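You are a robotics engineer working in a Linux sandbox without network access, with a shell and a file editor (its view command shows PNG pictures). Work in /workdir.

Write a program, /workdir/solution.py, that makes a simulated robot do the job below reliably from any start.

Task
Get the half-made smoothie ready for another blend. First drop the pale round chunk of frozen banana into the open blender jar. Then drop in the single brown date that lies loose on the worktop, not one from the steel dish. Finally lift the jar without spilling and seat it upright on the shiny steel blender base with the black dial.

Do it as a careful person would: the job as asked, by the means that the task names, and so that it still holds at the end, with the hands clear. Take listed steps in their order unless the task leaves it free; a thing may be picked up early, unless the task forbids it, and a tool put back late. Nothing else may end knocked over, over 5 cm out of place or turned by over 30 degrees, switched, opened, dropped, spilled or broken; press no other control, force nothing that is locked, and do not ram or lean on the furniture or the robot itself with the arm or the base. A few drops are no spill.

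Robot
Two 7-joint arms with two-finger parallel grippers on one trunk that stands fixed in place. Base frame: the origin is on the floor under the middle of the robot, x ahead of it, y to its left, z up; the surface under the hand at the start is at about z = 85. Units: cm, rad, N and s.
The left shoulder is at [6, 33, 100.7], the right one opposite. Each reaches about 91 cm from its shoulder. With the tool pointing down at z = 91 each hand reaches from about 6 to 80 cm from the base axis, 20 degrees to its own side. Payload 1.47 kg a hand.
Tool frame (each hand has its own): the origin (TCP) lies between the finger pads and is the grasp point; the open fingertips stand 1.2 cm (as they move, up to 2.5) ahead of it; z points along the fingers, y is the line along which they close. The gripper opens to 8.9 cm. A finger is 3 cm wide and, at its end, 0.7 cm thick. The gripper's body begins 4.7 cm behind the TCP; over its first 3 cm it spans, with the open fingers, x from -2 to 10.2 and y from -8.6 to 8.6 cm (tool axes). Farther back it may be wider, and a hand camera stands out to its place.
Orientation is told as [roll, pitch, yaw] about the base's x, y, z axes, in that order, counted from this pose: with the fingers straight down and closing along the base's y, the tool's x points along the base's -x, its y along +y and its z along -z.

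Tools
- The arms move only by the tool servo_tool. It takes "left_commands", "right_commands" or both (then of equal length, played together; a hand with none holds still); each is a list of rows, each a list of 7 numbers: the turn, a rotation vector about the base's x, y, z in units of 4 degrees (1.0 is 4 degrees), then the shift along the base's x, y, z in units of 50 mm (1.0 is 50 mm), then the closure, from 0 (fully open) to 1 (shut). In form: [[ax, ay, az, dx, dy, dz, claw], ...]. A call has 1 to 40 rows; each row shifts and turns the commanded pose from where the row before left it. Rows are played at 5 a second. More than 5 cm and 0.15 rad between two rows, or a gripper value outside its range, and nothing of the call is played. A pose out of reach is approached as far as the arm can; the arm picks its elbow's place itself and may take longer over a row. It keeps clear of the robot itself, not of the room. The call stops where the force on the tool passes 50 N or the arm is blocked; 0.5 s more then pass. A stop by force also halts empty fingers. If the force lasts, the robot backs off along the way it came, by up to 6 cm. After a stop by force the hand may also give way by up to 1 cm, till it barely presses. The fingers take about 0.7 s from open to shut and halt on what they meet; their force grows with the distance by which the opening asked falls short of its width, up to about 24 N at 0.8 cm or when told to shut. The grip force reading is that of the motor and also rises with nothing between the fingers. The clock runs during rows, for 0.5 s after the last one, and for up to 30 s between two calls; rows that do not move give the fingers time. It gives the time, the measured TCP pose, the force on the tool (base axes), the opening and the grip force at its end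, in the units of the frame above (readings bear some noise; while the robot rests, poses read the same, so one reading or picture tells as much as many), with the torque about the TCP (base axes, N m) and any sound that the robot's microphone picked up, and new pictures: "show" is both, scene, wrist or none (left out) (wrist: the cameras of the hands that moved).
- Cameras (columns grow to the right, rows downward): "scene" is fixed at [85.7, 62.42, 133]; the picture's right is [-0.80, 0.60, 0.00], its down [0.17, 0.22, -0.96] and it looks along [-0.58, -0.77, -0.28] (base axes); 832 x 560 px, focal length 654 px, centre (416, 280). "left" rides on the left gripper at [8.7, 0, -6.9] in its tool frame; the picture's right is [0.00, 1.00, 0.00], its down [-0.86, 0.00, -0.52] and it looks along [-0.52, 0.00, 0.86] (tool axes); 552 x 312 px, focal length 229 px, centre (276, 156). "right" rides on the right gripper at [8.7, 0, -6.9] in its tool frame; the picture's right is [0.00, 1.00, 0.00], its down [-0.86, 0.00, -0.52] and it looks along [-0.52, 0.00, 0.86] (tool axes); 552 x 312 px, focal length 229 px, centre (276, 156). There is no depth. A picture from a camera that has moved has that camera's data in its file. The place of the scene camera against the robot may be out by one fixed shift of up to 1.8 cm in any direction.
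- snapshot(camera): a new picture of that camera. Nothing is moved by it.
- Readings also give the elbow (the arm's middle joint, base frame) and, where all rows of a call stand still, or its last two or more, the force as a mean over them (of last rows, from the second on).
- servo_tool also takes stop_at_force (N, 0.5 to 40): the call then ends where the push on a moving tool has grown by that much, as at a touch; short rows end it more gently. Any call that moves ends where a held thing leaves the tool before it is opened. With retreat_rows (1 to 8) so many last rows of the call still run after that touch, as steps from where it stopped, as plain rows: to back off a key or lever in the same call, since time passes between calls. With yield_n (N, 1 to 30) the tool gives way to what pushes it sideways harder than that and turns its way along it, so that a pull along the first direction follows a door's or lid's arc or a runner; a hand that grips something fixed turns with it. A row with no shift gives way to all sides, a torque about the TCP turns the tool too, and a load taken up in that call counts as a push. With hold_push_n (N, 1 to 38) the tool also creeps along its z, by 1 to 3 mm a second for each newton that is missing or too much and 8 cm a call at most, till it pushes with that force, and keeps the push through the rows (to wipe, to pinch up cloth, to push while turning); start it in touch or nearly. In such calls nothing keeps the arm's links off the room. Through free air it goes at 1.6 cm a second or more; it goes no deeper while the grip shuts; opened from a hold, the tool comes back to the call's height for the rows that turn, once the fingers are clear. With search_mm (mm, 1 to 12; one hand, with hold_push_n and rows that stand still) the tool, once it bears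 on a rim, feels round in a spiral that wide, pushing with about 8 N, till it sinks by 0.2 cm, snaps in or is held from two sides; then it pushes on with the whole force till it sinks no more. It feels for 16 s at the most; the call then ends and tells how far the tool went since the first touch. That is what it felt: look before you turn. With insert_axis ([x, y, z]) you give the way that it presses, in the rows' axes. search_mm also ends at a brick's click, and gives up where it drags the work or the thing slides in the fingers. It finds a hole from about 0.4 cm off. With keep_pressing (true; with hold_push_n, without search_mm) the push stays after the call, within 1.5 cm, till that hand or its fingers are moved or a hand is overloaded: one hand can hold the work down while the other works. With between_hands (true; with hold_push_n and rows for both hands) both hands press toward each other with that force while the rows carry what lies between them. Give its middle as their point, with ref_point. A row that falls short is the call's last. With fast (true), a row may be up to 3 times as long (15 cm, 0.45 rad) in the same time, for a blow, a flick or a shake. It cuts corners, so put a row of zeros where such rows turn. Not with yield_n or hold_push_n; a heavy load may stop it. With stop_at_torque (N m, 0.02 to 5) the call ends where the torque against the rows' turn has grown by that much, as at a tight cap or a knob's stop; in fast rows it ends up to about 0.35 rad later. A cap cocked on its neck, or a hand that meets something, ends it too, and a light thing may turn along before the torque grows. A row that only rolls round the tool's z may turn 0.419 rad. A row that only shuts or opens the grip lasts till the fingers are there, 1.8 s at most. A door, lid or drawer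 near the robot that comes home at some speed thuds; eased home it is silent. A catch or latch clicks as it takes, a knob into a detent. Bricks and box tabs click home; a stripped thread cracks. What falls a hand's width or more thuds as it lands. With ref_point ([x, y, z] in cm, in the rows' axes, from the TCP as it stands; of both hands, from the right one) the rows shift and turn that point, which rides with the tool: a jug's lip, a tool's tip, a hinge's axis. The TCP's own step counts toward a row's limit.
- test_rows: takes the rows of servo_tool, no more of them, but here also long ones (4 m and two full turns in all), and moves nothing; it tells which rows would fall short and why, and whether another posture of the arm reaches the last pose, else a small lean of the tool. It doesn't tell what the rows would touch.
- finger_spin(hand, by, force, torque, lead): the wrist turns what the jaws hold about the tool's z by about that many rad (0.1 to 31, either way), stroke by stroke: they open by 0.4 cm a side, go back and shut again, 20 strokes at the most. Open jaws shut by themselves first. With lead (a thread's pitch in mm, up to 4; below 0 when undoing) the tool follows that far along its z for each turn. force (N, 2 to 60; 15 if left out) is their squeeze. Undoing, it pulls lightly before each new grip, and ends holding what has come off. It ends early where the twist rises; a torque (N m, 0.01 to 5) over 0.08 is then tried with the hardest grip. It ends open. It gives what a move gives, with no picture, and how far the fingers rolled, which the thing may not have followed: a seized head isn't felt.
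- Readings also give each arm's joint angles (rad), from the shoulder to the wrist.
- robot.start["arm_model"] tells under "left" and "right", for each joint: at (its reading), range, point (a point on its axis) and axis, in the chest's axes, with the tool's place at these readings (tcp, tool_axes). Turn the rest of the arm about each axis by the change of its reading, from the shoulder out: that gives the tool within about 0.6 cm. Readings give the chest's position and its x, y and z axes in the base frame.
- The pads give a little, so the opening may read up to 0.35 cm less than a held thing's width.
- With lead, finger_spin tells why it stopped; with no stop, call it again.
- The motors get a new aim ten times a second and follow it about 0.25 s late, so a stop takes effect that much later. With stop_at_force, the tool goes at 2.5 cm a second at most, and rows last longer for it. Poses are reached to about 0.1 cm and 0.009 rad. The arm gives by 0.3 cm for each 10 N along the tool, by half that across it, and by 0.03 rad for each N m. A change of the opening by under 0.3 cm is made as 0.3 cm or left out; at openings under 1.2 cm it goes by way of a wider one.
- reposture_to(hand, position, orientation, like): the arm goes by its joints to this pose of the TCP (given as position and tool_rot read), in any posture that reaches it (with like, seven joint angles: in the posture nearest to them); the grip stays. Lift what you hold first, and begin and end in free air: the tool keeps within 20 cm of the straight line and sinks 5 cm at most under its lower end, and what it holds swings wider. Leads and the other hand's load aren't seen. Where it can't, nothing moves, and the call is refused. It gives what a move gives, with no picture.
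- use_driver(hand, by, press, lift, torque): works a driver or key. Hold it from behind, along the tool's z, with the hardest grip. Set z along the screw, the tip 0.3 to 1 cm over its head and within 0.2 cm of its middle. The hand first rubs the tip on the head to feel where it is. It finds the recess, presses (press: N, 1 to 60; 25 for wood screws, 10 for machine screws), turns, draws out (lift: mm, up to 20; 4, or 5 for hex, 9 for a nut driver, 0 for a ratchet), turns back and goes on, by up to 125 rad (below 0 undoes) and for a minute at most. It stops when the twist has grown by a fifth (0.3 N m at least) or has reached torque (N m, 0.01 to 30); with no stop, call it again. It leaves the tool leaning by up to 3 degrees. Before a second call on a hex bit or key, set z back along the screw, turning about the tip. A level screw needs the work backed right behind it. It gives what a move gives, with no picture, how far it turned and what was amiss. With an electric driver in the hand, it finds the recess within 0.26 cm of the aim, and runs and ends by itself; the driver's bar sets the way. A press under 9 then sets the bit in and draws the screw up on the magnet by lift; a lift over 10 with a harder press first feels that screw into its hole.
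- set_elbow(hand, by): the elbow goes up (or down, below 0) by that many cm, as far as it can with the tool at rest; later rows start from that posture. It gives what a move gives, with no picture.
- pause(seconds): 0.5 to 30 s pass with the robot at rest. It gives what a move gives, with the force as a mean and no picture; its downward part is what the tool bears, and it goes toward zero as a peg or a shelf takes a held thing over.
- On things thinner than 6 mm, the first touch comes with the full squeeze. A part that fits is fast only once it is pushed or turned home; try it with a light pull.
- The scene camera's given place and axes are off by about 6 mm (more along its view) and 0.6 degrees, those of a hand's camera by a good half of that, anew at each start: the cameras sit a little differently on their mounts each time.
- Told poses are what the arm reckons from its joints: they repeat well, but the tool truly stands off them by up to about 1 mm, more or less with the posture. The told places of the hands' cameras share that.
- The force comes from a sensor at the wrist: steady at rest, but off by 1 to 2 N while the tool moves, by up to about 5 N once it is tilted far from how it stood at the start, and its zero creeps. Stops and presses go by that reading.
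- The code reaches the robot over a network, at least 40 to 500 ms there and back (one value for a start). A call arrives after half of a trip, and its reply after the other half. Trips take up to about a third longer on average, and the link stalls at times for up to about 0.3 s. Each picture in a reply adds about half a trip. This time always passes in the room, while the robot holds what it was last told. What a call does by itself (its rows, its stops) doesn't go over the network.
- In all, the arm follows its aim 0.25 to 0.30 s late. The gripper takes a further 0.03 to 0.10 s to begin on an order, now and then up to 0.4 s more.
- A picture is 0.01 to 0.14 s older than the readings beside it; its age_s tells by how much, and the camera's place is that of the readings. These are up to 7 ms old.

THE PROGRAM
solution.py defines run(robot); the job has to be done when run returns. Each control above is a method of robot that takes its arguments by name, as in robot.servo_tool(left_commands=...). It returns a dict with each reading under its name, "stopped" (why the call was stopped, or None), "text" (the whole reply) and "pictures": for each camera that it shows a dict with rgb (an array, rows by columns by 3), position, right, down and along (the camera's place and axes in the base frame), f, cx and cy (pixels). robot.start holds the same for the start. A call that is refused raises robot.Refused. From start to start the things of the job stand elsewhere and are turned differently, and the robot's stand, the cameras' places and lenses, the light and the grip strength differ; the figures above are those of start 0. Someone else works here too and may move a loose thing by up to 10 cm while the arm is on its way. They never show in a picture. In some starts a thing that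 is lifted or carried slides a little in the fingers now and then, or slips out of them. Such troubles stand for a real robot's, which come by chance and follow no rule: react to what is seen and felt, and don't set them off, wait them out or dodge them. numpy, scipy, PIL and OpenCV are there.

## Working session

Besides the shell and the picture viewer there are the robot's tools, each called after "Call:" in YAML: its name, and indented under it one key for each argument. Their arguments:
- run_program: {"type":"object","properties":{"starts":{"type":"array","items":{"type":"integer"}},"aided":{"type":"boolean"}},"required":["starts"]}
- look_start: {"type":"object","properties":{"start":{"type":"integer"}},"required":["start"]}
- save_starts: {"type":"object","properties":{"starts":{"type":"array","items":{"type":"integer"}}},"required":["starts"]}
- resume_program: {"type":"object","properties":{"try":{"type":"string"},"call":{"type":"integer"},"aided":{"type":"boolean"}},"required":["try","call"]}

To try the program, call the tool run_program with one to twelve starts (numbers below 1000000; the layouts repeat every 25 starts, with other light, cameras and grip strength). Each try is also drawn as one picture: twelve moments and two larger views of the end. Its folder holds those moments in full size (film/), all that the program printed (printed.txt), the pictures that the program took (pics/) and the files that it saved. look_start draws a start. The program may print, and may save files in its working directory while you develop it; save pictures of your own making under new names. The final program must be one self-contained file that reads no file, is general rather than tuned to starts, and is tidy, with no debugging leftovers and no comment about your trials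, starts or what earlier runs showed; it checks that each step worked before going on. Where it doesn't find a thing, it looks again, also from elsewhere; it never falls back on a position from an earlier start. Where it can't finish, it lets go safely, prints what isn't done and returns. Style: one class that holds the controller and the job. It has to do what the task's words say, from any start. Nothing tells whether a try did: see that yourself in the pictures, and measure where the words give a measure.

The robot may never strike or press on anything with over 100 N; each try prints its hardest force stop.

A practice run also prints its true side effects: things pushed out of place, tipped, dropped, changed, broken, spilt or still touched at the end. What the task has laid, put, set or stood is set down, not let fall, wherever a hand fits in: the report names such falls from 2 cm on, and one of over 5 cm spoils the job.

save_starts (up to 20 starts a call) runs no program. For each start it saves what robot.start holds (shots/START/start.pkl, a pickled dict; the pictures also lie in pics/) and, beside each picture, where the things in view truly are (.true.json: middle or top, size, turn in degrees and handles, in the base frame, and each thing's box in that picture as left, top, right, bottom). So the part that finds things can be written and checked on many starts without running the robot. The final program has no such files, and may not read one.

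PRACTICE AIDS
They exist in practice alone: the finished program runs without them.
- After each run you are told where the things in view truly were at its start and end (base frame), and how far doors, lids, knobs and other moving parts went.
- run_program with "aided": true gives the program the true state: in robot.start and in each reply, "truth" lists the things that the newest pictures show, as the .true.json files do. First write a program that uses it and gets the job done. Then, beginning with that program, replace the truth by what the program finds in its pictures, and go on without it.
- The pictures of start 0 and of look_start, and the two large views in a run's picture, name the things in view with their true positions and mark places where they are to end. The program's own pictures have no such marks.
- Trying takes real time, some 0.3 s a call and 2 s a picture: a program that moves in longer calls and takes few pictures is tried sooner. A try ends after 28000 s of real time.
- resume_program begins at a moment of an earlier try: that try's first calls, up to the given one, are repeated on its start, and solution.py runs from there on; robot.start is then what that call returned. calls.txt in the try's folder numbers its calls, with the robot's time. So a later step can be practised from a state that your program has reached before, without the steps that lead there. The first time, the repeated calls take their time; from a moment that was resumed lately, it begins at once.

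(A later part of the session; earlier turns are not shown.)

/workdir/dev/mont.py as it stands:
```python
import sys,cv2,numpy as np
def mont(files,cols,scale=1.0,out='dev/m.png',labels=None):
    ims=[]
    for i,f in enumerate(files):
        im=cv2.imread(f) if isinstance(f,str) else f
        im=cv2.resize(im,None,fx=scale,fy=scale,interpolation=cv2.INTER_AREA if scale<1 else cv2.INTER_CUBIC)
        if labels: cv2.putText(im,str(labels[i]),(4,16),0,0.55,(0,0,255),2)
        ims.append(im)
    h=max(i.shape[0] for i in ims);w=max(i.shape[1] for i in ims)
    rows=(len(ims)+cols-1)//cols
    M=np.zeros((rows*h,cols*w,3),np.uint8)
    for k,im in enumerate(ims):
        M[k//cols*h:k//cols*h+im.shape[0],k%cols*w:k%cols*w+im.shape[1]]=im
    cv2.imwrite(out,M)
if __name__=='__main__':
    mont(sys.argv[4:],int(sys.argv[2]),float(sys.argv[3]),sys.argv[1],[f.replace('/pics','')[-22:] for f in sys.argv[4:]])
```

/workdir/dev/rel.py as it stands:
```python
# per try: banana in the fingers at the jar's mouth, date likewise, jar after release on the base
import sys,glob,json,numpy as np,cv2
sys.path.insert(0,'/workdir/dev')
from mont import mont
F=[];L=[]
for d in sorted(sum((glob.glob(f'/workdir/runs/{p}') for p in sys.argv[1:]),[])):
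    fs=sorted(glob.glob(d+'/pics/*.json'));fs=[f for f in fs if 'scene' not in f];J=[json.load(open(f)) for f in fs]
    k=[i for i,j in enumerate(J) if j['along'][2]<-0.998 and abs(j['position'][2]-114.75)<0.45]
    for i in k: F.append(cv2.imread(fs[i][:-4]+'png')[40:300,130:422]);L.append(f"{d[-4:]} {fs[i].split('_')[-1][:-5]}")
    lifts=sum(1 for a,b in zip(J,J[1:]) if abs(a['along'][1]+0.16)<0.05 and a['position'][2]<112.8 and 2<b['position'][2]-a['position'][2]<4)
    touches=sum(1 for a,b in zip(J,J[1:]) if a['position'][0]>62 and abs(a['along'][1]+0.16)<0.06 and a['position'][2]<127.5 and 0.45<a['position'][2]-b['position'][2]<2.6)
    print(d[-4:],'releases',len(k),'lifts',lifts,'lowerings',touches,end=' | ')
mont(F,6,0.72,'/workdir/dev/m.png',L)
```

Call:
run_program:
  starts: [1060,1061,1062,1063,1064,1065,1066,1067,1068,1069,1070,1071]

```text
start 1060: the program ran to its end; ended at 147 s after 55 calls; force stops 0; side effects: none; picture: runs/033_start1060/film.png
truly, at the start (base frame, cm): frozen banana chunk middle [39.4, 30.7, 86.2], turned -122.0 degrees; blender jar middle [50.5, 5.9, 94.4], turned 170.0 degrees; pitted date middle [40.0, -21.2, 85.8], turned -122.0 degrees; blender seat top [73.8, 6.9, 97.4], turned -90.0 degrees
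truly, at the end (base frame, cm): blender jar middle [73.8, 7.1, 106.8], turned 171.0 degrees; blender seat top [73.8, 6.9, 97.4], turned -90.0 degrees
truly, parts that move: blender drive coupling turns from 0 (shut) to 360 (open) degrees: 0 at the start, 0 to 0 on the way, 0 at the end; blender speed dial turns from 0 (shut) to 100 (open) degrees: 0 at the start, 0 to 0 on the way, 0 at the end; food processor dial turns from 0 (shut) to 60 (open) degrees: 0 at the start, 0 to 0 on the way, 0 at the end; pulse button slides from 0 (shut) to 3 (open) mm: -0 at the start, -0 to -0 on the way, -0 at the end; top drawer slides from 0 (shut) to 475 (open) mm: 0 at the start, 0 to 0 on the way, 0 at the end; left cupboard door turns from 0 (shut) to 108 (open) degrees: 0 at the start, 0 to 0 on the way, 0 at the end; right cupboard door turns from 0 (shut) to 108 (open) degrees: 0 at the start, 0 to 0 on the way, 0 at the end
Done: the banana and the date are in the jar, and the jar is seated on its base.

start 1061: the program ran to its end; ended at 154 s after 51 calls; force stops 0; side effects: none; picture: runs/033_start1061/film.png
truly, at the start (base frame, cm): frozen banana chunk middle [57.2, 46.3, 86.2], turned -88.0 degrees; blender jar middle [43.0, 4.4, 94.4], turned -98.0 degrees; pitted date middle [55.5, -35.5, 85.8], turned -13.0 degrees; blender seat top [73.8, 11.9, 97.4], turned -90.0 degrees
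truly, at the end (base frame, cm): blender jar middle [73.7, 11.9, 106.8], turned -98.0 degrees
truly, parts that move: blender speed dial turns from 0 (shut) to 100 (open) degrees: 0 at the start, 0 to 0 on the way, 0 at the end; blender drive coupling turns from 0 (shut) to 360 (open) degrees: 0 at the start, 0 to 0 on the way, 0 at the end; food processor dial turns from 0 (shut) to 60 (open) degrees: 0 at the start, 0 to 0 on the way, 0 at the end; pulse button slides from 0 (shut) to 3 (open) mm: -0 at the start, -0 to -0 on the way, -0 at the end; microwave power dial turns from 0 (shut) to 180 (open) degrees: 180 at the start, 180 to 180 on the way, 180 at the end; microwave door turns from 0 (shut) to 100 (open) degrees: 0 at the start, 0 to 0 on the way, 0 at the end; microwave timer dial turns from 0 (shut) to 300 (open) degrees: 0 at the start, 0 to 0 on the way, 0 at the end; right cupboard door turns from 0 (shut) to 108 (open) degrees: 0 at the start, 0 to 0 on the way, 0 at the end
Done: the banana and the date are in the jar, and the jar is seated on its base.

start 1062: the program ran to its end; ended at 167 s after 62 calls; force stops 0; side effects: none; picture: runs/033_start1062/film.png
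truly, at the start (base frame, cm): frozen banana chunk middle [44.9, 38.9, 86.2], turned 134.0 degrees; blender jar middle [38.7, 3.5, 94.4], turned -69.0 degrees; pitted date middle [55.3, -7.2, 85.8], turned -121.0 degrees; blender seat top [68.8, 11.9, 97.4], turned -90.0 degrees; blender drive coupling middle [68.8, 11.9, 96.8], turned to 0.0 degrees (shut 0.0, open 360.0); blender speed dial middle [61.7, 7.1, 89.0], turned to 0.0 degrees (shut 0.0, open 100.0); blender base middle [68.8, 11.9, 91.9], turned -90.0 degrees
truly, at the end (base frame, cm): blender jar middle [68.8, 11.8, 106.8], turned -67.0 degrees; plastic milk jug middle [66.1, 40.5, 92.5], turned 120.0 degrees
truly, parts that move: blender drive coupling turns from 0 (shut) to 360 (open) degrees: 0 at the start, 0 to 0 on the way, 0 at the end; blender speed dial turns from 0 (shut) to 100 (open) degrees: 0 at the start, 0 to 0 on the way, 0 at the end; microwave door turns from 0 (shut) to 100 (open) degrees: 0 at the start, 0 to 0 on the way, 0 at the end; food processor dial turns from 0 (shut) to 60 (open) degrees: 0 at the start, 0 to 0 on the way, 0 at the end
Done: the banana and the date are in the jar, and the jar is seated on its base.

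start 1063: the program ran to its end; ended at 144 s after 50 calls; force stops 0; side effects: none; picture: runs/033_start1063/film.png
truly, at the start (base frame, cm): frozen banana chunk middle [30.5, 27.5, 86.2], turned 144.0 degrees; blender jar middle [47.4, -2.5, 94.4], turned 0.0 degrees; pitted date middle [40.0, -45.5, 85.8], turned 111.0 degrees; blender seat top [63.8, 6.9, 97.4], turned -90.0 degrees
truly, at the end (base frame, cm): blender jar middle [63.8, 7.0, 106.8], turned -5.0 degrees; blender seat top [63.7, 6.9, 97.4], turned -90.0 degrees; plastic milk jug middle [61.1, 35.5, 92.5], turned 120.0 degrees; tall glass middle [59.0, 48.0, 91.8], turned -90.0 degrees
truly, parts that move: blender drive coupling turns from 0 (shut) to 360 (open) degrees: 0 at the start, 0 to 0 on the way, 0 at the end; blender speed dial turns from 0 (shut) to 100 (open) degrees: 0 at the start, 0 to 0 on the way, 0 at the end; food processor dial turns from 0 (shut) to 60 (open) degrees: 0 at the start, 0 to 0 on the way, 0 at the end
Done: the banana and the date are in the jar, and the jar is seated on its base.

start 1064: the program ran to its end; ended at 144 s after 52 calls; force stops 0; side effects: none; picture: runs/033_start1064/film.png
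truly, at the start (base frame, cm): frozen banana chunk middle [33.5, 41.8, 86.2], turned 89.0 degrees; blender jar middle [39.9, -0.4, 94.4], turned 60.0 degrees; pitted date middle [46.8, -15.7, 85.8], turned -16.0 degrees; blender seat top [68.8, 6.9, 97.4], turned -90.0 degrees
truly, at the end (base frame, cm): blender jar middle [68.8, 7.0, 106.8], turned 62.0 degrees; blender seat top [68.8, 6.9, 97.4], turned -90.0 degrees; plastic milk jug middle [66.1, 35.5, 92.5], turned 120.0 degrees; tall glass middle [64.0, 48.0, 91.8], turned -90.0 degrees
truly, parts that move: blender drive coupling turns from 0 (shut) to 360 (open) degrees: 0 at the start, 0 to 0 on the way, 0 at the end; blender speed dial turns from 0 (shut) to 100 (open) degrees: 0 at the start, 0 to 0 on the way, 0 at the end; microwave door turns from 0 (shut) to 100 (open) degrees: 0 at the start, 0 to 0 on the way, 0 at the end; food processor dial turns from 0 (shut) to 60 (open) degrees: 0 at the start, 0 to 0 on the way, 0 at the end
Done: the banana and the date are in the jar, and the jar is seated on its base.

start 1065: the program ran to its end; ended at 155 s after 52 calls; force stops 0; side effects: none; picture: runs/033_start1065/film.png
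truly, at the start (base frame, cm): frozen banana chunk middle [45.3, 34.3, 86.2], turned -61.0 degrees; blender jar middle [42.3, 19.2, 94.4], turned -54.0 degrees; pitted date middle [54.9, -10.3, 85.8], turned -67.0 degrees; blender seat top [68.7, 11.9, 97.4], turned -90.0 degrees
truly, at the end (base frame, cm): blender jar middle [68.7, 11.9, 106.8], turned -58.0 degrees; plastic milk jug middle [66.1, 40.5, 92.5], turned 120.0 degrees
truly, parts that move: blender drive coupling turns from 0 (shut) to 360 (open) degrees: 0 at the start, 0 to 0 on the way, 0 at the end; blender speed dial turns from 0 (shut) to 100 (open) degrees: 0 at the start, 0 to 0 on the way, 0 at the end; microwave door turns from 0 (shut) to 100 (open) degrees: 0 at the start, 0 to 0 on the way, 0 at the end; food processor dial turns from 0 (shut) to 60 (open) degrees: 0 at the start, 0 to 0 on the way, 0 at the end
Done: the banana and the date are in the jar, and the jar is seated on its base.

start 1066: the program ran to its end; ended at 150 s after 56 calls; force stops 0; side effects: none; picture: runs/033_start1066/film.png
truly, at the start (base frame, cm): frozen banana chunk middle [47.5, 21.6, 86.2], turned 156.0 degrees; blender jar middle [43.3, 2.5, 94.4], turned 83.0 degrees; pitted date middle [41.6, -41.0, 85.8], turned 49.0 degrees; blender seat top [68.8, 6.9, 97.4], turned -90.0 degrees
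truly, at the end (base frame, cm): blender jar middle [68.8, 7.0, 106.8], turned 84.0 degrees; plastic milk jug middle [66.1, 35.5, 92.5], turned 120.0 degrees; tall glass middle [64.0, 48.0, 91.8], turned -90.0 degrees
truly, parts that move: blender drive coupling turns from 0 (shut) to 360 (open) degrees: 0 at the start, 0 to 0 on the way, -0 at the end; blender speed dial turns from 0 (shut) to 100 (open) degrees: 0 at the start, 0 to 0 on the way, 0 at the end; microwave power dial turns from 0 (shut) to 180 (open) degrees: 180 at the start, 180 to 180 on the way, 180 at the end; microwave timer dial turns from 0 (shut) to 300 (open) degrees: 0 at the start, 0 to 0 on the way, 0 at the end; microwave door turns from 0 (shut) to 100 (open) degrees: 0 at the start, 0 to 0 on the way, 0 at the end; food processor dial turns from 0 (shut) to 60 (open) degrees: 0 at the start, 0 to 0 on the way, 0 at the end
Done: the banana and the date are in the jar, and the jar is seated on its base.

start 1067: the program ran to its end; ended at 164 s after 53 calls; force stops 0; side effects: none; picture: runs/033_start1067/film.png
truly, at the start (base frame, cm): frozen banana chunk middle [53.1, 44.3, 86.2], turned 144.0 degrees; blender jar middle [49.2, 7.0, 94.4], turned -91.0 degrees; pitted date middle [55.3, -41.7, 85.8], turned -98.0 degrees; blender seat top [68.8, 6.9, 97.4], turned -90.0 degrees; blender speed dial middle [61.7, 2.1, 89.0], turned to 0.0 degrees (shut 0.0, open 100.0); blender drive coupling middle [68.8, 6.9, 96.8], turned to 0.0 degrees (shut 0.0, open 360.0)
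truly, at the end (base frame, cm): blender jar middle [68.7, 7.0, 106.8], turned -89.0 degrees; blender seat top [68.8, 6.9, 97.4], turned -90.0 degrees; plastic milk jug middle [66.1, 35.5, 92.5], turned 120.0 degrees; tall glass middle [64.0, 48.0, 91.8], turned -90.0 degrees
truly, parts that move: blender speed dial turns from 0 (shut) to 100 (open) degrees: 0 at the start, 0 to 0 on the way, 0 at the end; blender drive coupling turns from 0 (shut) to 360 (open) degrees: 0 at the start, 0 to 0 on the way, -0 at the end; food processor dial turns from 0 (shut) to 60 (open) degrees: 0 at the start, 0 to 0 on the way, 0 at the end; pulse button slides from 0 (shut) to 3 (open) mm: -0 at the start, -0 to -0 on the way, -0 at the end; kitchen scale tare button slides from 0 (shut) to 2 (open) mm: -0 at the start, -0 to -0 on the way, -0 at the end; microwave power dial turns from 0 (shut) to 180 (open) degrees: 180 at the start, 180 to 180 on the way, 180 at the end; microwave door turns from 0 (shut) to 100 (open) degrees: 0 at the start, 0 to 0 on the way, 0 at the end; microwave timer dial turns from 0 (shut) to 300 (open) degrees: 0 at the start, 0 to 0 on the way, 0 at the end
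Done: the banana and the date are in the jar, and the jar is seated on its base.

start 1068: the program ran to its end; ended at 162 s after 54 calls; force stops 0; side effects: none; picture: runs/033_start1068/film.png
truly, at the start (base frame, cm): frozen banana chunk middle [39.6, 40.8, 86.2], turned 57.0 degrees; blender jar middle [43.1, -12.0, 94.4], turned 4.0 degrees; pitted date middle [54.6, -10.2, 85.8], turned 62.0 degrees; blender seat top [73.8, 6.9, 97.4], turned -90.0 degrees
truly, at the end (base frame, cm): blender jar middle [73.9, 7.1, 106.8], turned 4.0 degrees; blender seat top [73.8, 7.0, 97.4], turned -90.0 degrees
truly, parts that move: blender drive coupling turns from 0 (shut) to 360 (open) degrees: 0 at the start, 0 to 0 on the way, -0 at the end; blender speed dial turns from 0 (shut) to 100 (open) degrees: 0 at the start, 0 to 0 on the way, 0 at the end; microwave door turns from 0 (shut) to 100 (open) degrees: 0 at the start, 0 to 0 on the way, 0 at the end; right cupboard door turns from 0 (shut) to 108 (open) degrees: 0 at the start, 0 to 0 on the way, 0 at the end; food processor dial turns from 0 (shut) to 60 (open) degrees: 0 at the start, 0 to 0 on the way, 0 at the end
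Done: the banana and the date are in the jar, and the jar is seated on its base.

start 1069: the program ran to its end; ended at 156 s after 54 calls; force stops 0; side effects: none; picture: runs/033_start1069/film.png
truly, at the start (base frame, cm): frozen banana chunk middle [41.5, 31.9, 86.2], turned 45.0 degrees; blender jar middle [43.7, 12.1, 94.4], turned 55.0 degrees; pitted date middle [43.8, -27.7, 85.8], turned -158.0 degrees; blender seat top [68.8, 6.9, 97.4], turned -90.0 degrees
truly, at the end (base frame, cm): blender jar middle [68.8, 7.0, 106.8], turned 52.0 degrees; blender seat top [68.8, 6.9, 97.4], turned -90.0 degrees; plastic milk jug middle [66.1, 35.5, 92.5], turned 120.0 degrees; tall glass middle [64.0, 48.0, 91.8], turned -90.0 degrees
truly, parts that move: blender drive coupling turns from 0 (shut) to 360 (open) degrees: 0 at the start, 0 to 0 on the way, 0 at the end; blender speed dial turns from 0 (shut) to 100 (open) degrees: 0 at the start, 0 to 0 on the way, 0 at the end; microwave door turns from 0 (shut) to 100 (open) degrees: 0 at the start, 0 to 0 on the way, 0 at the end; food processor dial turns from 0 (shut) to 60 (open) degrees: 0 at the start, 0 to 0 on the way, 0 at the end
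Done: the banana and the date are in the jar, and the jar is seated on its base.

start 1070: the program ran to its end; ended at 171 s after 55 calls; force stops 0; side effects: none; picture: runs/033_start1070/film.png
truly, at the start (base frame, cm): frozen banana chunk middle [51.0, 12.8, 86.2], turned 46.0 degrees; blender jar middle [46.0, 0.4, 94.4], turned 175.0 degrees; pitted date middle [35.9, -41.8, 85.8], turned -111.0 degrees; blender seat top [68.8, 6.9, 97.4], turned -90.0 degrees; blender drive coupling middle [68.8, 6.9, 96.8], turned to 0.0 degrees (shut 0.0, open 360.0); blender speed dial middle [61.7, 2.1, 89.0], turned to 0.0 degrees (shut 0.0, open 100.0); blender base middle [68.8, 6.9, 91.9], turned -90.0 degrees
truly, at the end (base frame, cm): blender jar middle [68.8, 7.1, 106.8], turned 173.0 degrees; blender seat top [68.8, 6.9, 97.4], turned -90.0 degrees; plastic milk jug middle [66.1, 35.5, 92.5], turned 120.0 degrees; tall glass middle [64.0, 48.0, 91.8], turned -90.0 degrees
truly, parts that move: blender drive coupling turns from 0 (shut) to 360 (open) degrees: 0 at the start, 0 to 0 on the way, 0 at the end; blender speed dial turns from 0 (shut) to 100 (open) degrees: 0 at the start, 0 to 0 on the way, 0 at the end; food processor dial turns from 0 (shut) to 60 (open) degrees: 0 at the start, 0 to 0 on the way, 0 at the end; pulse button slides from 0 (shut) to 3 (open) mm: -0 at the start, -0 to -0 on the way, -0 at the end; left cupboard door turns from 0 (shut) to 108 (open) degrees: 0 at the start, 0 to 0 on the way, 0 at the end; right cupboard door turns from 0 (shut) to 108 (open) degrees: 0 at the start, 0 to 0 on the way, 0 at the end
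Done: the banana and the date are in the jar, and the jar is seated on its base.

start 1071: the program ran to its end; ended at 155 s after 51 calls; force stops 0; side effects: none; picture: runs/033_start1071/film.png
truly, at the start (base frame, cm): frozen banana chunk middle [57.7, 40.3, 86.2], turned 147.0 degrees; blender jar middle [53.3, -12.7, 94.4], turned -120.0 degrees; pitted date middle [52.5, -50.6, 85.8], turned -7.0 degrees; blender seat top [73.8, 6.9, 97.4], turned -90.0 degrees
truly, at the end (base frame, cm): blender jar middle [73.7, 6.9, 106.8], turned -121.0 degrees
truly, parts that move: blender drive coupling turns from 0 (shut) to 360 (open) degrees: 0 at the start, 0 to 0 on the way, 0 at the end; blender speed dial turns from 0 (shut) to 100 (open) degrees: 0 at the start, 0 to 0 on the way, 0 at the end; food processor dial turns from 0 (shut) to 60 (open) degrees: 0 at the start, 0 to 0 on the way, 0 at the end; kitchen scale tare button slides from 0 (shut) to 2 (open) mm: -0 at the start, -0 to -0 on the way, -0 at the end; microwave door turns from 0 (shut) to 100 (open) degrees: 0 at the start, 0 to 0 on the way, 0 at the end; microwave power dial turns from 0 (shut) to 180 (open) degrees: 180 at the start, 180 to 180 on the way, 180 at the end
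Done: the banana and the date are in the jar, and the jar is seated on its base.
```

```bash
cd /workdir; python3 dev/rel.py '033_*'
```

```text
1060 releases 2 lifts 1 lowerings 1 | 1061 releases 2 lifts 1 lowerings 1 | 1062 releases 2 lifts 1 lowerings 2 | 1063 releases 2 lifts 1 lowerings 1 | 1064 releases 2 lifts 1 lowerings 1 | 1065 releases 2 lifts 1 lowerings 1 | 1066 releases 2 lifts 1 lowerings 2 | 1067 releases 2 lifts 1 lowerings 1 | 1068 releases 2 lifts 1 lowerings 1 | 1069 releases 2 lifts 1 lowerings 1 | 1070 releases 2 lifts 1 lowerings 1 | 1071 releases 2 lifts 1 lowerings 1 | 
```

View /workdir/dev/m.png

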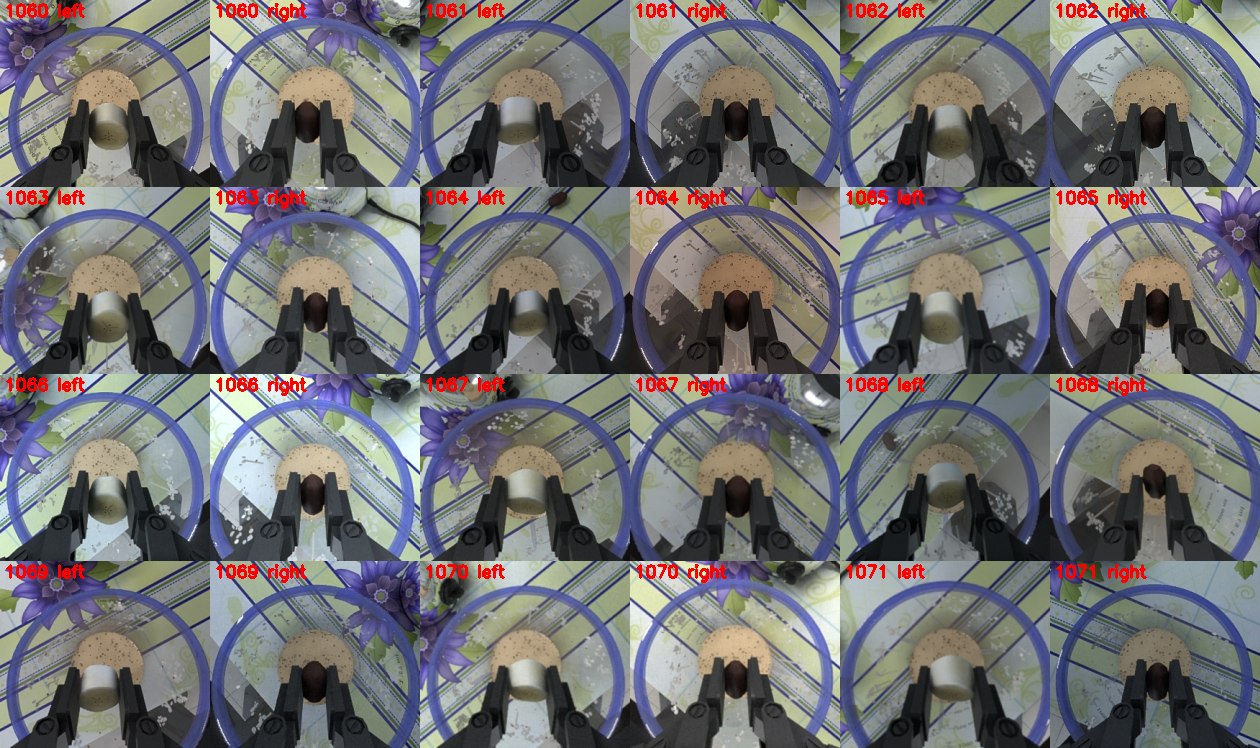

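Call:
run_program:
  starts: [1072,1073,1074,1075,1076,1077,1078,1079,1080,1081,1082,1083]

```text
start 1072: the program ran to its end; ended at 144 s after 52 calls; force stops 0; side effects: none; picture: runs/034_start1072/film.png
truly, at the start (base frame, cm): frozen banana chunk middle [41.9, 38.1, 86.2], turned 107.0 degrees; blender jar middle [49.8, 8.2, 94.4], turned 146.0 degrees; pitted date middle [45.4, -13.4, 85.8], turned -101.0 degrees; blender seat top [68.8, 6.9, 97.4], turned -90.0 degrees; blender drive coupling middle [68.8, 6.9, 96.8], turned to 0.0 degrees (shut 0.0, open 360.0); blender speed dial middle [61.7, 2.1, 89.0], turned to 0.0 degrees (shut 0.0, open 100.0)
truly, at the end (base frame, cm): blender jar middle [68.7, 6.8, 106.8], turned 144.0 degrees; blender seat top [68.7, 6.9, 97.4], turned -90.0 degrees; plastic milk jug middle [66.1, 35.5, 92.5], turned 120.0 degrees; tall glass middle [64.0, 48.0, 91.8], turned -90.0 degrees
truly, parts that move: blender drive coupling turns from 0 (shut) to 360 (open) degrees: 0 at the start, 0 to 0 on the way, 0 at the end; blender speed dial turns from 0 (shut) to 100 (open) degrees: 0 at the start, 0 to 0 on the way, 0 at the end; food processor dial turns from 0 (shut) to 60 (open) degrees: 0 at the start, 0 to 0 on the way, 0 at the end; pulse button slides from 0 (shut) to 3 (open) mm: -0 at the start, -0 to -0 on the way, -0 at the end; microwave door turns from 0 (shut) to 100 (open) degrees: 0 at the start, 0 to 0 on the way, 0 at the end; right cupboard door turns from 0 (shut) to 108 (open) degrees: 0 at the start, 0 to 0 on the way, 0 at the end
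Done: the banana and the date are in the jar, and the jar is seated on its base.

start 1073: the program ran to its end; ended at 153 s after 52 calls; force stops 0; side effects: none; picture: runs/034_start1073/film.png
truly, at the start (base frame, cm): frozen banana chunk middle [52.4, 33.7, 86.2], turned 1.0 degrees; blender jar middle [40.5, 15.3, 94.4], turned -30.0 degrees; pitted date middle [50.5, -21.6, 85.8], turned 142.0 degrees; blender seat top [68.8, 6.9, 97.4], turned -90.0 degrees
truly, at the end (base frame, cm): blender jar middle [68.7, 7.1, 106.8], turned -31.0 degrees; plastic milk jug middle [66.1, 35.5, 92.5], turned 120.0 degrees; tall glass middle [64.0, 48.0, 91.8], turned -90.0 degrees
truly, parts that move: blender drive coupling turns from 0 (shut) to 360 (open) degrees: 0 at the start, 0 to 0 on the way, -0 at the end; blender speed dial turns from 0 (shut) to 100 (open) degrees: 0 at the start, 0 to 0 on the way, 0 at the end; food processor dial turns from 0 (shut) to 60 (open) degrees: 0 at the start, 0 to 0 on the way, 0 at the end; pulse button slides from 0 (shut) to 3 (open) mm: -0 at the start, -0 to -0 on the way, -0 at the end; microwave door turns from 0 (shut) to 100 (open) degrees: 0 at the start, 0 to 0 on the way, 0 at the end
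Done: the banana and the date are in the jar, and the jar is seated on its base.

start 1074: the program ran to its end; ended at 145 s after 52 calls; force stops 0; side effects: none; picture: runs/034_start1074/film.png
truly, at the start (base frame, cm): frozen banana chunk middle [52.7, 47.9, 86.2], turned 13.0 degrees; blender jar middle [43.9, -5.4, 94.4], turned 34.0 degrees; pitted date middle [58.6, -32.8, 85.8], turned 159.0 degrees; blender seat top [73.8, 6.9, 97.4], turned -90.0 degrees
truly, at the end (base frame, cm): blender jar middle [73.8, 7.1, 106.8], turned 29.0 degrees
truly, parts that move: blender drive coupling turns from 0 (shut) to 360 (open) degrees: 0 at the start, 0 to 0 on the way, 0 at the end; blender speed dial turns from 0 (shut) to 100 (open) degrees: 0 at the start, 0 to 0 on the way, 0 at the end; food processor dial turns from 0 (shut) to 60 (open) degrees: 0 at the start, 0 to 0 on the way, 0 at the end; pulse button slides from 0 (shut) to 3 (open) mm: -0 at the start, -0 to -0 on the way, -0 at the end; microwave door turns from 0 (shut) to 100 (open) degrees: 0 at the start, 0 to 0 on the way, 0 at the end; microwave power dial turns from 0 (shut) to 180 (open) degrees: 180 at the start, 180 to 180 on the way, 180 at the end; microwave timer dial turns from 0 (shut) to 300 (open) degrees: 0 at the start, 0 to 0 on the way, 0 at the end; right cupboard door turns from 0 (shut) to 108 (open) degrees: 0 at the start, 0 to 0 on the way, 0 at the end
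Done: the banana and the date are in the jar, and the jar is seated on its base.

start 1075: the program ran to its end; ended at 143 s after 51 calls; force stops 0; side effects: none; picture: runs/034_start1075/film.png
truly, at the start (base frame, cm): frozen banana chunk middle [34.3, 20.9, 86.2], turned 88.0 degrees; blender jar middle [47.2, 12.4, 94.4], turned 128.0 degrees; pitted date middle [51.4, -16.6, 85.8], turned -65.0 degrees; blender seat top [68.8, 11.9, 97.4], turned -90.0 degrees; blender speed dial middle [61.7, 7.1, 89.0], turned to 0.0 degrees (shut 0.0, open 100.0)
truly, at the end (base frame, cm): blender jar middle [68.7, 12.1, 106.8], turned 128.0 degrees; plastic milk jug middle [66.1, 40.5, 92.5], turned 120.0 degrees
truly, parts that move: blender speed dial turns from 0 (shut) to 100 (open) degrees: 0 at the start, 0 to 0 on the way, 0 at the end; blender drive coupling turns from 0 (shut) to 360 (open) degrees: 0 at the start, 0 to 0 on the way, -0 at the end; microwave door turns from 0 (shut) to 100 (open) degrees: 0 at the start, 0 to 0 on the way, 0 at the end; food processor dial turns from 0 (shut) to 60 (open) degrees: 0 at the start, 0 to 0 on the way, 0 at the end
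Done: the banana and the date are in the jar, and the jar is seated on its base.

start 1076: the program ran to its end; ended at 149 s after 52 calls; force stops 0; side effects: none; picture: runs/034_start1076/film.png
truly, at the start (base frame, cm): frozen banana chunk middle [51.0, 24.2, 86.2], turned 141.0 degrees; blender jar middle [45.9, -4.4, 94.4], turned 45.0 degrees; pitted date middle [53.8, -34.8, 85.8], turned 0.0 degrees; blender seat top [68.8, 11.9, 97.4], turned -90.0 degrees; blender drive coupling middle [68.8, 11.9, 96.8], turned to 0.0 degrees (shut 0.0, open 360.0); blender speed dial middle [61.7, 7.1, 89.0], turned to 0.0 degrees (shut 0.0, open 100.0)
truly, at the end (base frame, cm): blender jar middle [68.7, 11.9, 106.8], turned 42.0 degrees; plastic milk jug middle [66.1, 40.5, 92.5], turned 120.0 degrees
truly, parts that move: blender drive coupling turns from 0 (shut) to 360 (open) degrees: 0 at the start, 0 to 0 on the way, 0 at the end; blender speed dial turns from 0 (shut) to 100 (open) degrees: 0 at the start, 0 to 0 on the way, 0 at the end; microwave power dial turns from 0 (shut) to 180 (open) degrees: 180 at the start, 180 to 180 on the way, 180 at the end; microwave door turns from 0 (shut) to 100 (open) degrees: 0 at the start, 0 to 0 on the way, 0 at the end; microwave timer dial turns from 0 (shut) to 300 (open) degrees: 0 at the start, 0 to 0 on the way, 0 at the end; food processor dial turns from 0 (shut) to 60 (open) degrees: 0 at the start, 0 to 0 on the way, 0 at the end
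Done: the banana and the date are in the jar, and the jar is seated on its base.

start 1077: the program ran to its end; ended at 153 s after 50 calls; force stops 0; side effects: none; picture: runs/034_start1077/film.png
truly, at the start (base frame, cm): frozen banana chunk middle [59.2, 31.8, 86.2], turned 103.0 degrees; blender jar middle [44.3, -3.7, 94.4], turned -18.0 degrees; pitted date middle [56.5, -34.4, 85.8], turned -70.0 degrees; blender seat top [73.8, 6.9, 97.4], turned -90.0 degrees
truly, at the end (base frame, cm): blender jar middle [73.7, 6.9, 106.8], turned -12.0 degrees
truly, parts that move: blender drive coupling turns from 0 (shut) to 360 (open) degrees: 0 at the start, 0 to 0 on the way, 0 at the end; blender speed dial turns from 0 (shut) to 100 (open) degrees: 0 at the start, 0 to 0 on the way, 0 at the end; food processor dial turns from 0 (shut) to 60 (open) degrees: 0 at the start, 0 to 0 on the way, 0 at the end; pulse button slides from 0 (shut) to 3 (open) mm: -0 at the start, -0 to -0 on the way, -0 at the end; microwave door turns from 0 (shut) to 100 (open) degrees: 0 at the start, 0 to 0 on the way, 0 at the end; microwave power dial turns from 0 (shut) to 180 (open) degrees: 180 at the start, 180 to 180 on the way, 180 at the end; microwave timer dial turns from 0 (shut) to 300 (open) degrees: 0 at the start, 0 to 0 on the way, 0 at the end; right cupboard door turns from 0 (shut) to 108 (open) degrees: 0 at the start, 0 to 0 on the way, 0 at the end
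Done: the banana and the date are in the jar, and the jar is seated on its base.

start 1078: the program ran to its end; ended at 162 s after 51 calls; force stops 0; side effects: none; picture: runs/034_start1078/film.png
truly, at the start (base frame, cm): frozen banana chunk middle [58.2, 52.6, 86.2], turned 9.0 degrees; blender jar middle [51.6, 11.0, 94.4], turned 128.0 degrees; pitted date middle [50.4, -8.9, 85.8], turned 17.0 degrees; blender seat top [73.8, 6.9, 97.4], turned -90.0 degrees; blender drive coupling middle [73.8, 6.9, 96.8], turned to 0.0 degrees (shut 0.0, open 360.0); blender speed dial middle [66.7, 2.1, 89.0], turned to 0.0 degrees (shut 0.0, open 100.0); blender base middle [73.8, 6.9, 91.9], turned -90.0 degrees
truly, at the end (base frame, cm): blender jar middle [73.7, 7.0, 106.8], turned 129.0 degrees
truly, parts that move: blender drive coupling turns from 0 (shut) to 360 (open) degrees: 0 at the start, 0 to 0 on the way, 0 at the end; blender speed dial turns from 0 (shut) to 100 (open) degrees: 0 at the start, 0 to 0 on the way, 0 at the end; kitchen scale tare button slides from 0 (shut) to 2 (open) mm: -0 at the start, -0 to -0 on the way, -0 at the end; right cupboard door turns from 0 (shut) to 108 (open) degrees: 0 at the start, 0 to 0 on the way, 0 at the end
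Done: the banana and the date are in the jar, and the jar is seated on its base.

start 1079: the program ran to its end; ended at 143 s after 52 calls; force stops 0; side effects: none; picture: runs/034_start1079/film.png
truly, at the start (base frame, cm): frozen banana chunk middle [44.7, 36.5, 86.2], turned -47.0 degrees; blender jar middle [40.7, 12.4, 94.4], turned -125.0 degrees; pitted date middle [36.5, -14.1, 85.8], turned 130.0 degrees; blender seat top [68.8, 6.9, 97.4], turned -90.0 degrees
truly, at the end (base frame, cm): blender jar middle [68.7, 6.8, 106.8], turned -130.0 degrees; blender seat top [68.8, 6.9, 97.4], turned -90.0 degrees; plastic milk jug middle [66.1, 35.5, 92.5], turned 120.0 degrees; tall glass middle [64.0, 48.0, 91.8], turned -90.0 degrees
truly, parts that move: blender drive coupling turns from 0 (shut) to 360 (open) degrees: 0 at the start, 0 to 0 on the way, -0 at the end; blender speed dial turns from 0 (shut) to 100 (open) degrees: 0 at the start, 0 to 0 on the way, 0 at the end
Done: the banana and the date are in the jar, and the jar is seated on its base.

start 1080: the program ran to its end; ended at 153 s after 52 calls; force stops 0; side effects: none; picture: runs/034_start1080/film.png
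truly, at the start (base frame, cm): frozen banana chunk middle [36.0, 18.0, 86.2], turned 85.0 degrees; blender jar middle [54.3, -17.2, 94.4], turned -72.0 degrees; pitted date middle [35.9, -18.6, 85.8], turned -84.0 degrees; blender seat top [68.8, 1.9, 97.4], turned -90.0 degrees; blender drive coupling middle [68.8, 1.9, 96.8], turned to 0.0 degrees (shut 0.0, open 360.0); blender speed dial middle [61.7, -2.9, 89.0], turned to 0.0 degrees (shut 0.0, open 100.0)
truly, at the end (base frame, cm): blender jar middle [68.7, 1.9, 106.8], turned -69.0 degrees; plastic milk jug middle [66.1, 30.5, 92.5], turned 120.0 degrees; tall glass middle [64.0, 43.0, 91.8], turned -90.0 degrees
truly, parts that move: blender drive coupling turns from 0 (shut) to 360 (open) degrees: 0 at the start, 0 to 0 on the way, -0 at the end; blender speed dial turns from 0 (shut) to 100 (open) degrees: 0 at the start, 0 to 0 on the way, 0 at the end; food processor dial turns from 0 (shut) to 60 (open) degrees: 0 at the start, 0 to 0 on the way, 0 at the end; microwave door turns from 0 (shut) to 100 (open) degrees: 0 at the start, 0 to 0 on the way, 0 at the end; left cupboard door turns from 0 (shut) to 108 (open) degrees: 0 at the start, 0 to 0 on the way, 0 at the end; right cupboard door turns from 0 (shut) to 108 (open) degrees: 0 at the start, 0 to 0 on the way, 0 at the end
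Done: the banana and the date are in the jar, and the jar is seated on its base.

start 1081: the program ran to its end; ended at 152 s after 53 calls; force stops 0; side effects: none; picture: runs/034_start1081/film.png
truly, at the start (base frame, cm): frozen banana chunk middle [52.6, 14.2, 86.2], turned -73.0 degrees; blender jar middle [39.3, 2.4, 94.4], turned 55.0 degrees; pitted date middle [53.6, -46.4, 85.8], turned -94.0 degrees; blender seat top [68.8, 6.9, 97.4], turned -90.0 degrees; blender drive coupling middle [68.8, 6.9, 96.8], turned to 0.0 degrees (shut 0.0, open 360.0); blender speed dial middle [61.7, 2.1, 89.0], turned to 0.0 degrees (shut 0.0, open 100.0)
truly, at the end (base frame, cm): blender jar middle [68.7, 6.9, 106.8], turned 58.0 degrees; blender seat top [68.8, 6.9, 97.4], turned -90.0 degrees; plastic milk jug middle [66.1, 35.5, 92.5], turned 120.0 degrees; tall glass middle [64.0, 48.0, 91.8], turned -90.0 degrees
truly, parts that move: blender drive coupling turns from 0 (shut) to 360 (open) degrees: 0 at the start, 0 to 0 on the way, 0 at the end; blender speed dial turns from 0 (shut) to 100 (open) degrees: 0 at the start, 0 to 0 on the way, 0 at the end; microwave power dial turns from 0 (shut) to 180 (open) degrees: 180 at the start, 180 to 180 on the way, 180 at the end; microwave timer dial turns from 0 (shut) to 300 (open) degrees: 0 at the start, 0 to 0 on the way, 0 at the end; microwave door turns from 0 (shut) to 100 (open) degrees: 0 at the start, 0 to 0 on the way, 0 at the end; food processor dial turns from 0 (shut) to 60 (open) degrees: 0 at the start, 0 to 0 on the way, 0 at the end
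Done: the banana and the date are in the jar, and the jar is seated on its base.

start 1082: the program ran to its end; ended at 168 s after 55 calls; force stops 0; side effects: none; picture: runs/034_start1082/film.png
truly, at the start (base frame, cm): frozen banana chunk middle [38.8, 23.7, 86.2], turned -158.0 degrees; blender jar middle [40.0, 5.3, 94.4], turned 157.0 degrees; pitted date middle [53.0, -11.7, 85.8], turned 14.0 degrees; blender seat top [68.8, 11.9, 97.4], turned -90.0 degrees
truly, at the end (base frame, cm): blender jar middle [68.7, 11.9, 106.8], turned 162.0 degrees; blender seat top [68.8, 11.9, 97.4], turned -90.0 degrees; plastic milk jug middle [66.1, 40.5, 92.5], turned 120.0 degrees
truly, parts that move: blender drive coupling turns from 0 (shut) to 360 (open) degrees: 0 at the start, 0 to 0 on the way, -0 at the end; blender speed dial turns from 0 (shut) to 100 (open) degrees: 0 at the start, 0 to 0 on the way, 0 at the end; microwave door turns from 0 (shut) to 100 (open) degrees: 0 at the start, 0 to 0 on the way, 0 at the end; food processor dial turns from 0 (shut) to 60 (open) degrees: 0 at the start, 0 to 0 on the way, 0 at the end
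Done: the banana and the date are in the jar, and the jar is seated on its base.

start 1083: the program ran to its end; ended at 151 s after 52 calls; force stops 0; side effects: none; picture: runs/034_start1083/film.png
truly, at the start (base frame, cm): frozen banana chunk middle [36.7, 24.6, 86.2], turned 87.0 degrees; blender jar middle [46.2, 10.5, 94.4], turned -113.0 degrees; pitted date middle [55.2, -24.4, 85.8], turned -147.0 degrees; blender seat top [68.8, 11.9, 97.4], turned -90.0 degrees; blender drive coupling middle [68.8, 11.9, 96.8], turned to 0.0 degrees (shut 0.0, open 360.0)
truly, at the end (base frame, cm): blender jar middle [68.7, 11.8, 106.8], turned -116.0 degrees; blender seat top [68.8, 11.9, 97.4], turned -90.0 degrees; plastic milk jug middle [66.1, 40.5, 92.5], turned 120.0 degrees
truly, parts that move: blender drive coupling turns from 0 (shut) to 360 (open) degrees: 0 at the start, 0 to 0 on the way, -0 at the end; blender speed dial turns from 0 (shut) to 100 (open) degrees: 0 at the start, 0 to 0 on the way, 0 at the end; food processor dial turns from 0 (shut) to 60 (open) degrees: 0 at the start, 0 to 0 on the way, 0 at the end; microwave door turns from 0 (shut) to 100 (open) degrees: 0 at the start, 0 to 0 on the way, 0 at the end; microwave power dial turns from 0 (shut) to 180 (open) degrees: 180 at the start, 180 to 180 on the way, 180 at the end; microwave timer dial turns from 0 (shut) to 300 (open) degrees: 0 at the start, 0 to 0 on the way, 0 at the end
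Done: the banana and the date are in the jar, and the jar is seated on its base.
```

```bash
cd /workdir; python3 dev/rel.py '034_*'
```

```text
1072 releases 2 lifts 1 lowerings 1 | 1073 releases 2 lifts 1 lowerings 1 | 1074 releases 2 lifts 1 lowerings 1 | 1075 releases 2 lifts 1 lowerings 1 | 1076 releases 2 lifts 1 lowerings 1 | 1077 releases 2 lifts 1 lowerings 1 | 1078 releases 2 lifts 1 lowerings 1 | 1079 releases 2 lifts 1 lowerings 0 | 1080 releases 2 lifts 1 lowerings 1 | 1081 releases 2 lifts 1 lowerings 1 | 1082 releases 2 lifts 1 lowerings 1 | 1083 releases 2 lifts 1 lowerings 1 | 
```

View /workdir/dev/m.png

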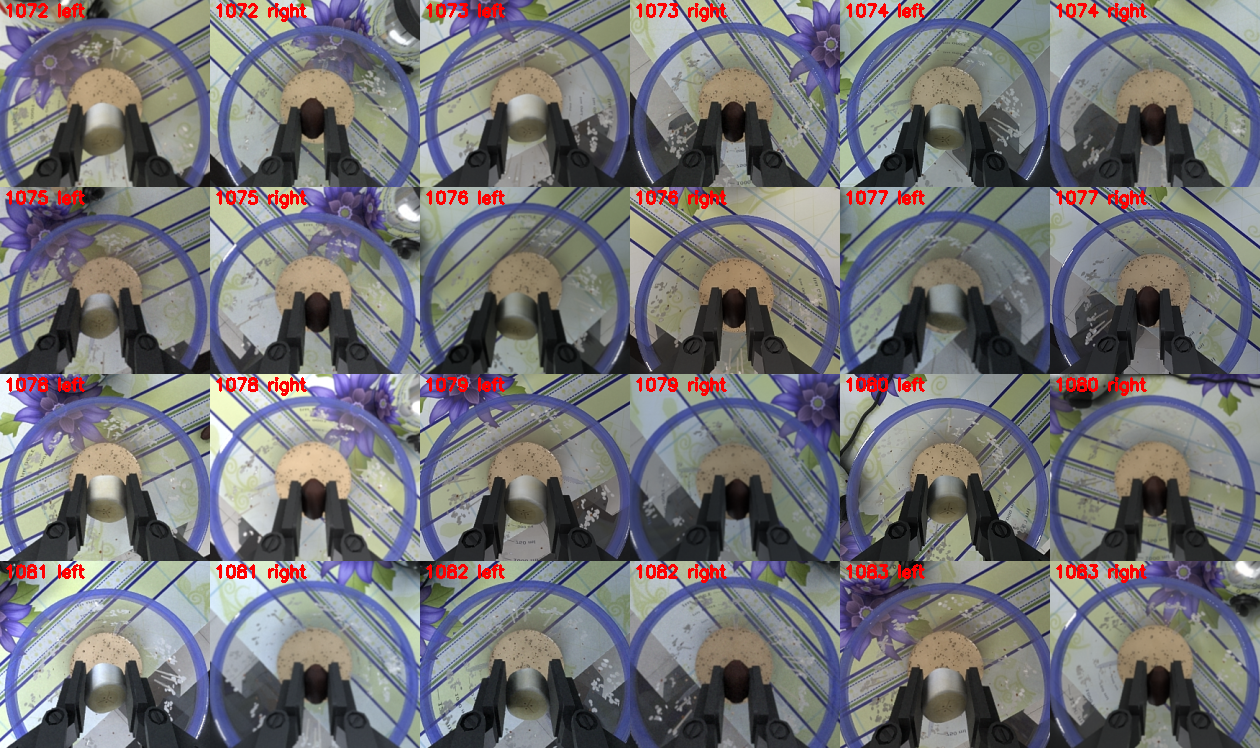

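View /workdir/runs/034_start1083/film.png

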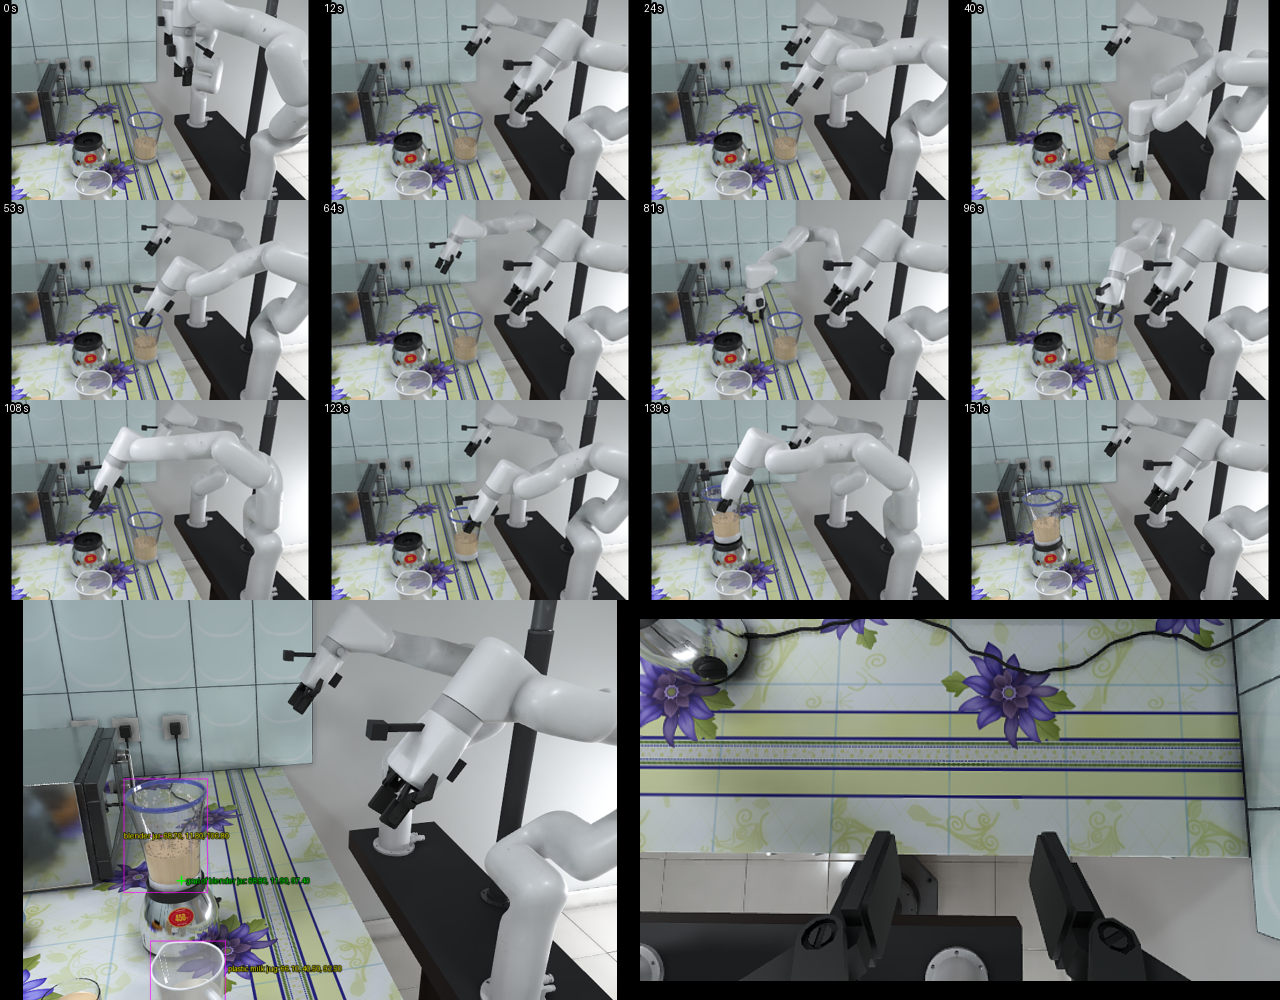

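```bash
cd /workdir && ls runs/034_start1079 && cat runs/034_start1079/calls.txt | tail -22 | cut -c1-200; ls shots/10 shots/10/pics; cat shots/10/pics/*scene*.true.json | head -c 900
```

```text
calls.txt
film
film.png
pics
printed.txt
solution.py
31 83.9 s servo_tool
32 86.8 s servo_tool
33 91.8 s servo_tool
34 93.7 s servo_tool
35 94.9 s servo_tool
36 97.2 s servo_tool
37 99.4 s servo_tool
38 102.4 s servo_tool
39 106.1 s servo_tool
40 109.5 s servo_tool
41 112.8 s servo_tool
42 116.2 s servo_tool
43 118.6 s servo_tool
44 120.3 s servo_tool
45 124.3 s servo_tool
46 128.3 s servo_tool
47 131.2 s servo_tool
48 133.5 s servo_tool
49 136.9 s servo_tool
50 139.1 s servo_tool
51 140.7 s servo_tool
52 143.3 s servo_tool
shots/10:
pics
start.pkl

shots/10/pics:
000_left.json
000_left.png
000_left.true.json
000_right.json
000_right.png
000_right.true.json
000_scene.json
000_scene.png
000_scene.true.json
{"time_s": 0.0, "things": [{"name": "frozen banana chunk", "centre": [39.4, 30.7, 86.2], "size": [3.2, 3.1, 2.4], "yaw": -122.0, "tilt": 0, "foot_top_z": [85.0, 87.4], "box": [452, 509, 482, 544]}, {"name": "blender jar", "centre": [50.5, 5.9, 94.4], "size": [14.0, 14.0, 18.8], "yaw": 170.0, "tilt": 0, "foot_top_z": [85.0, 103.8], "box": [306, 300, 408, 451]}, {"name": "pitted date", "centre": [40.0, -21.2, 85.8], "size": [2.0, 3.6, 1.6], "yaw": -122.0, "tilt": 0, "foot_top_z": [85.0, 86.6], "box": [406, 358, 425, 367]}, {"name": "blender seat", "top": [73.8, 6.9, 97.4], "size": [9.8, 9.8], "yaw": -90.0}]}
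```

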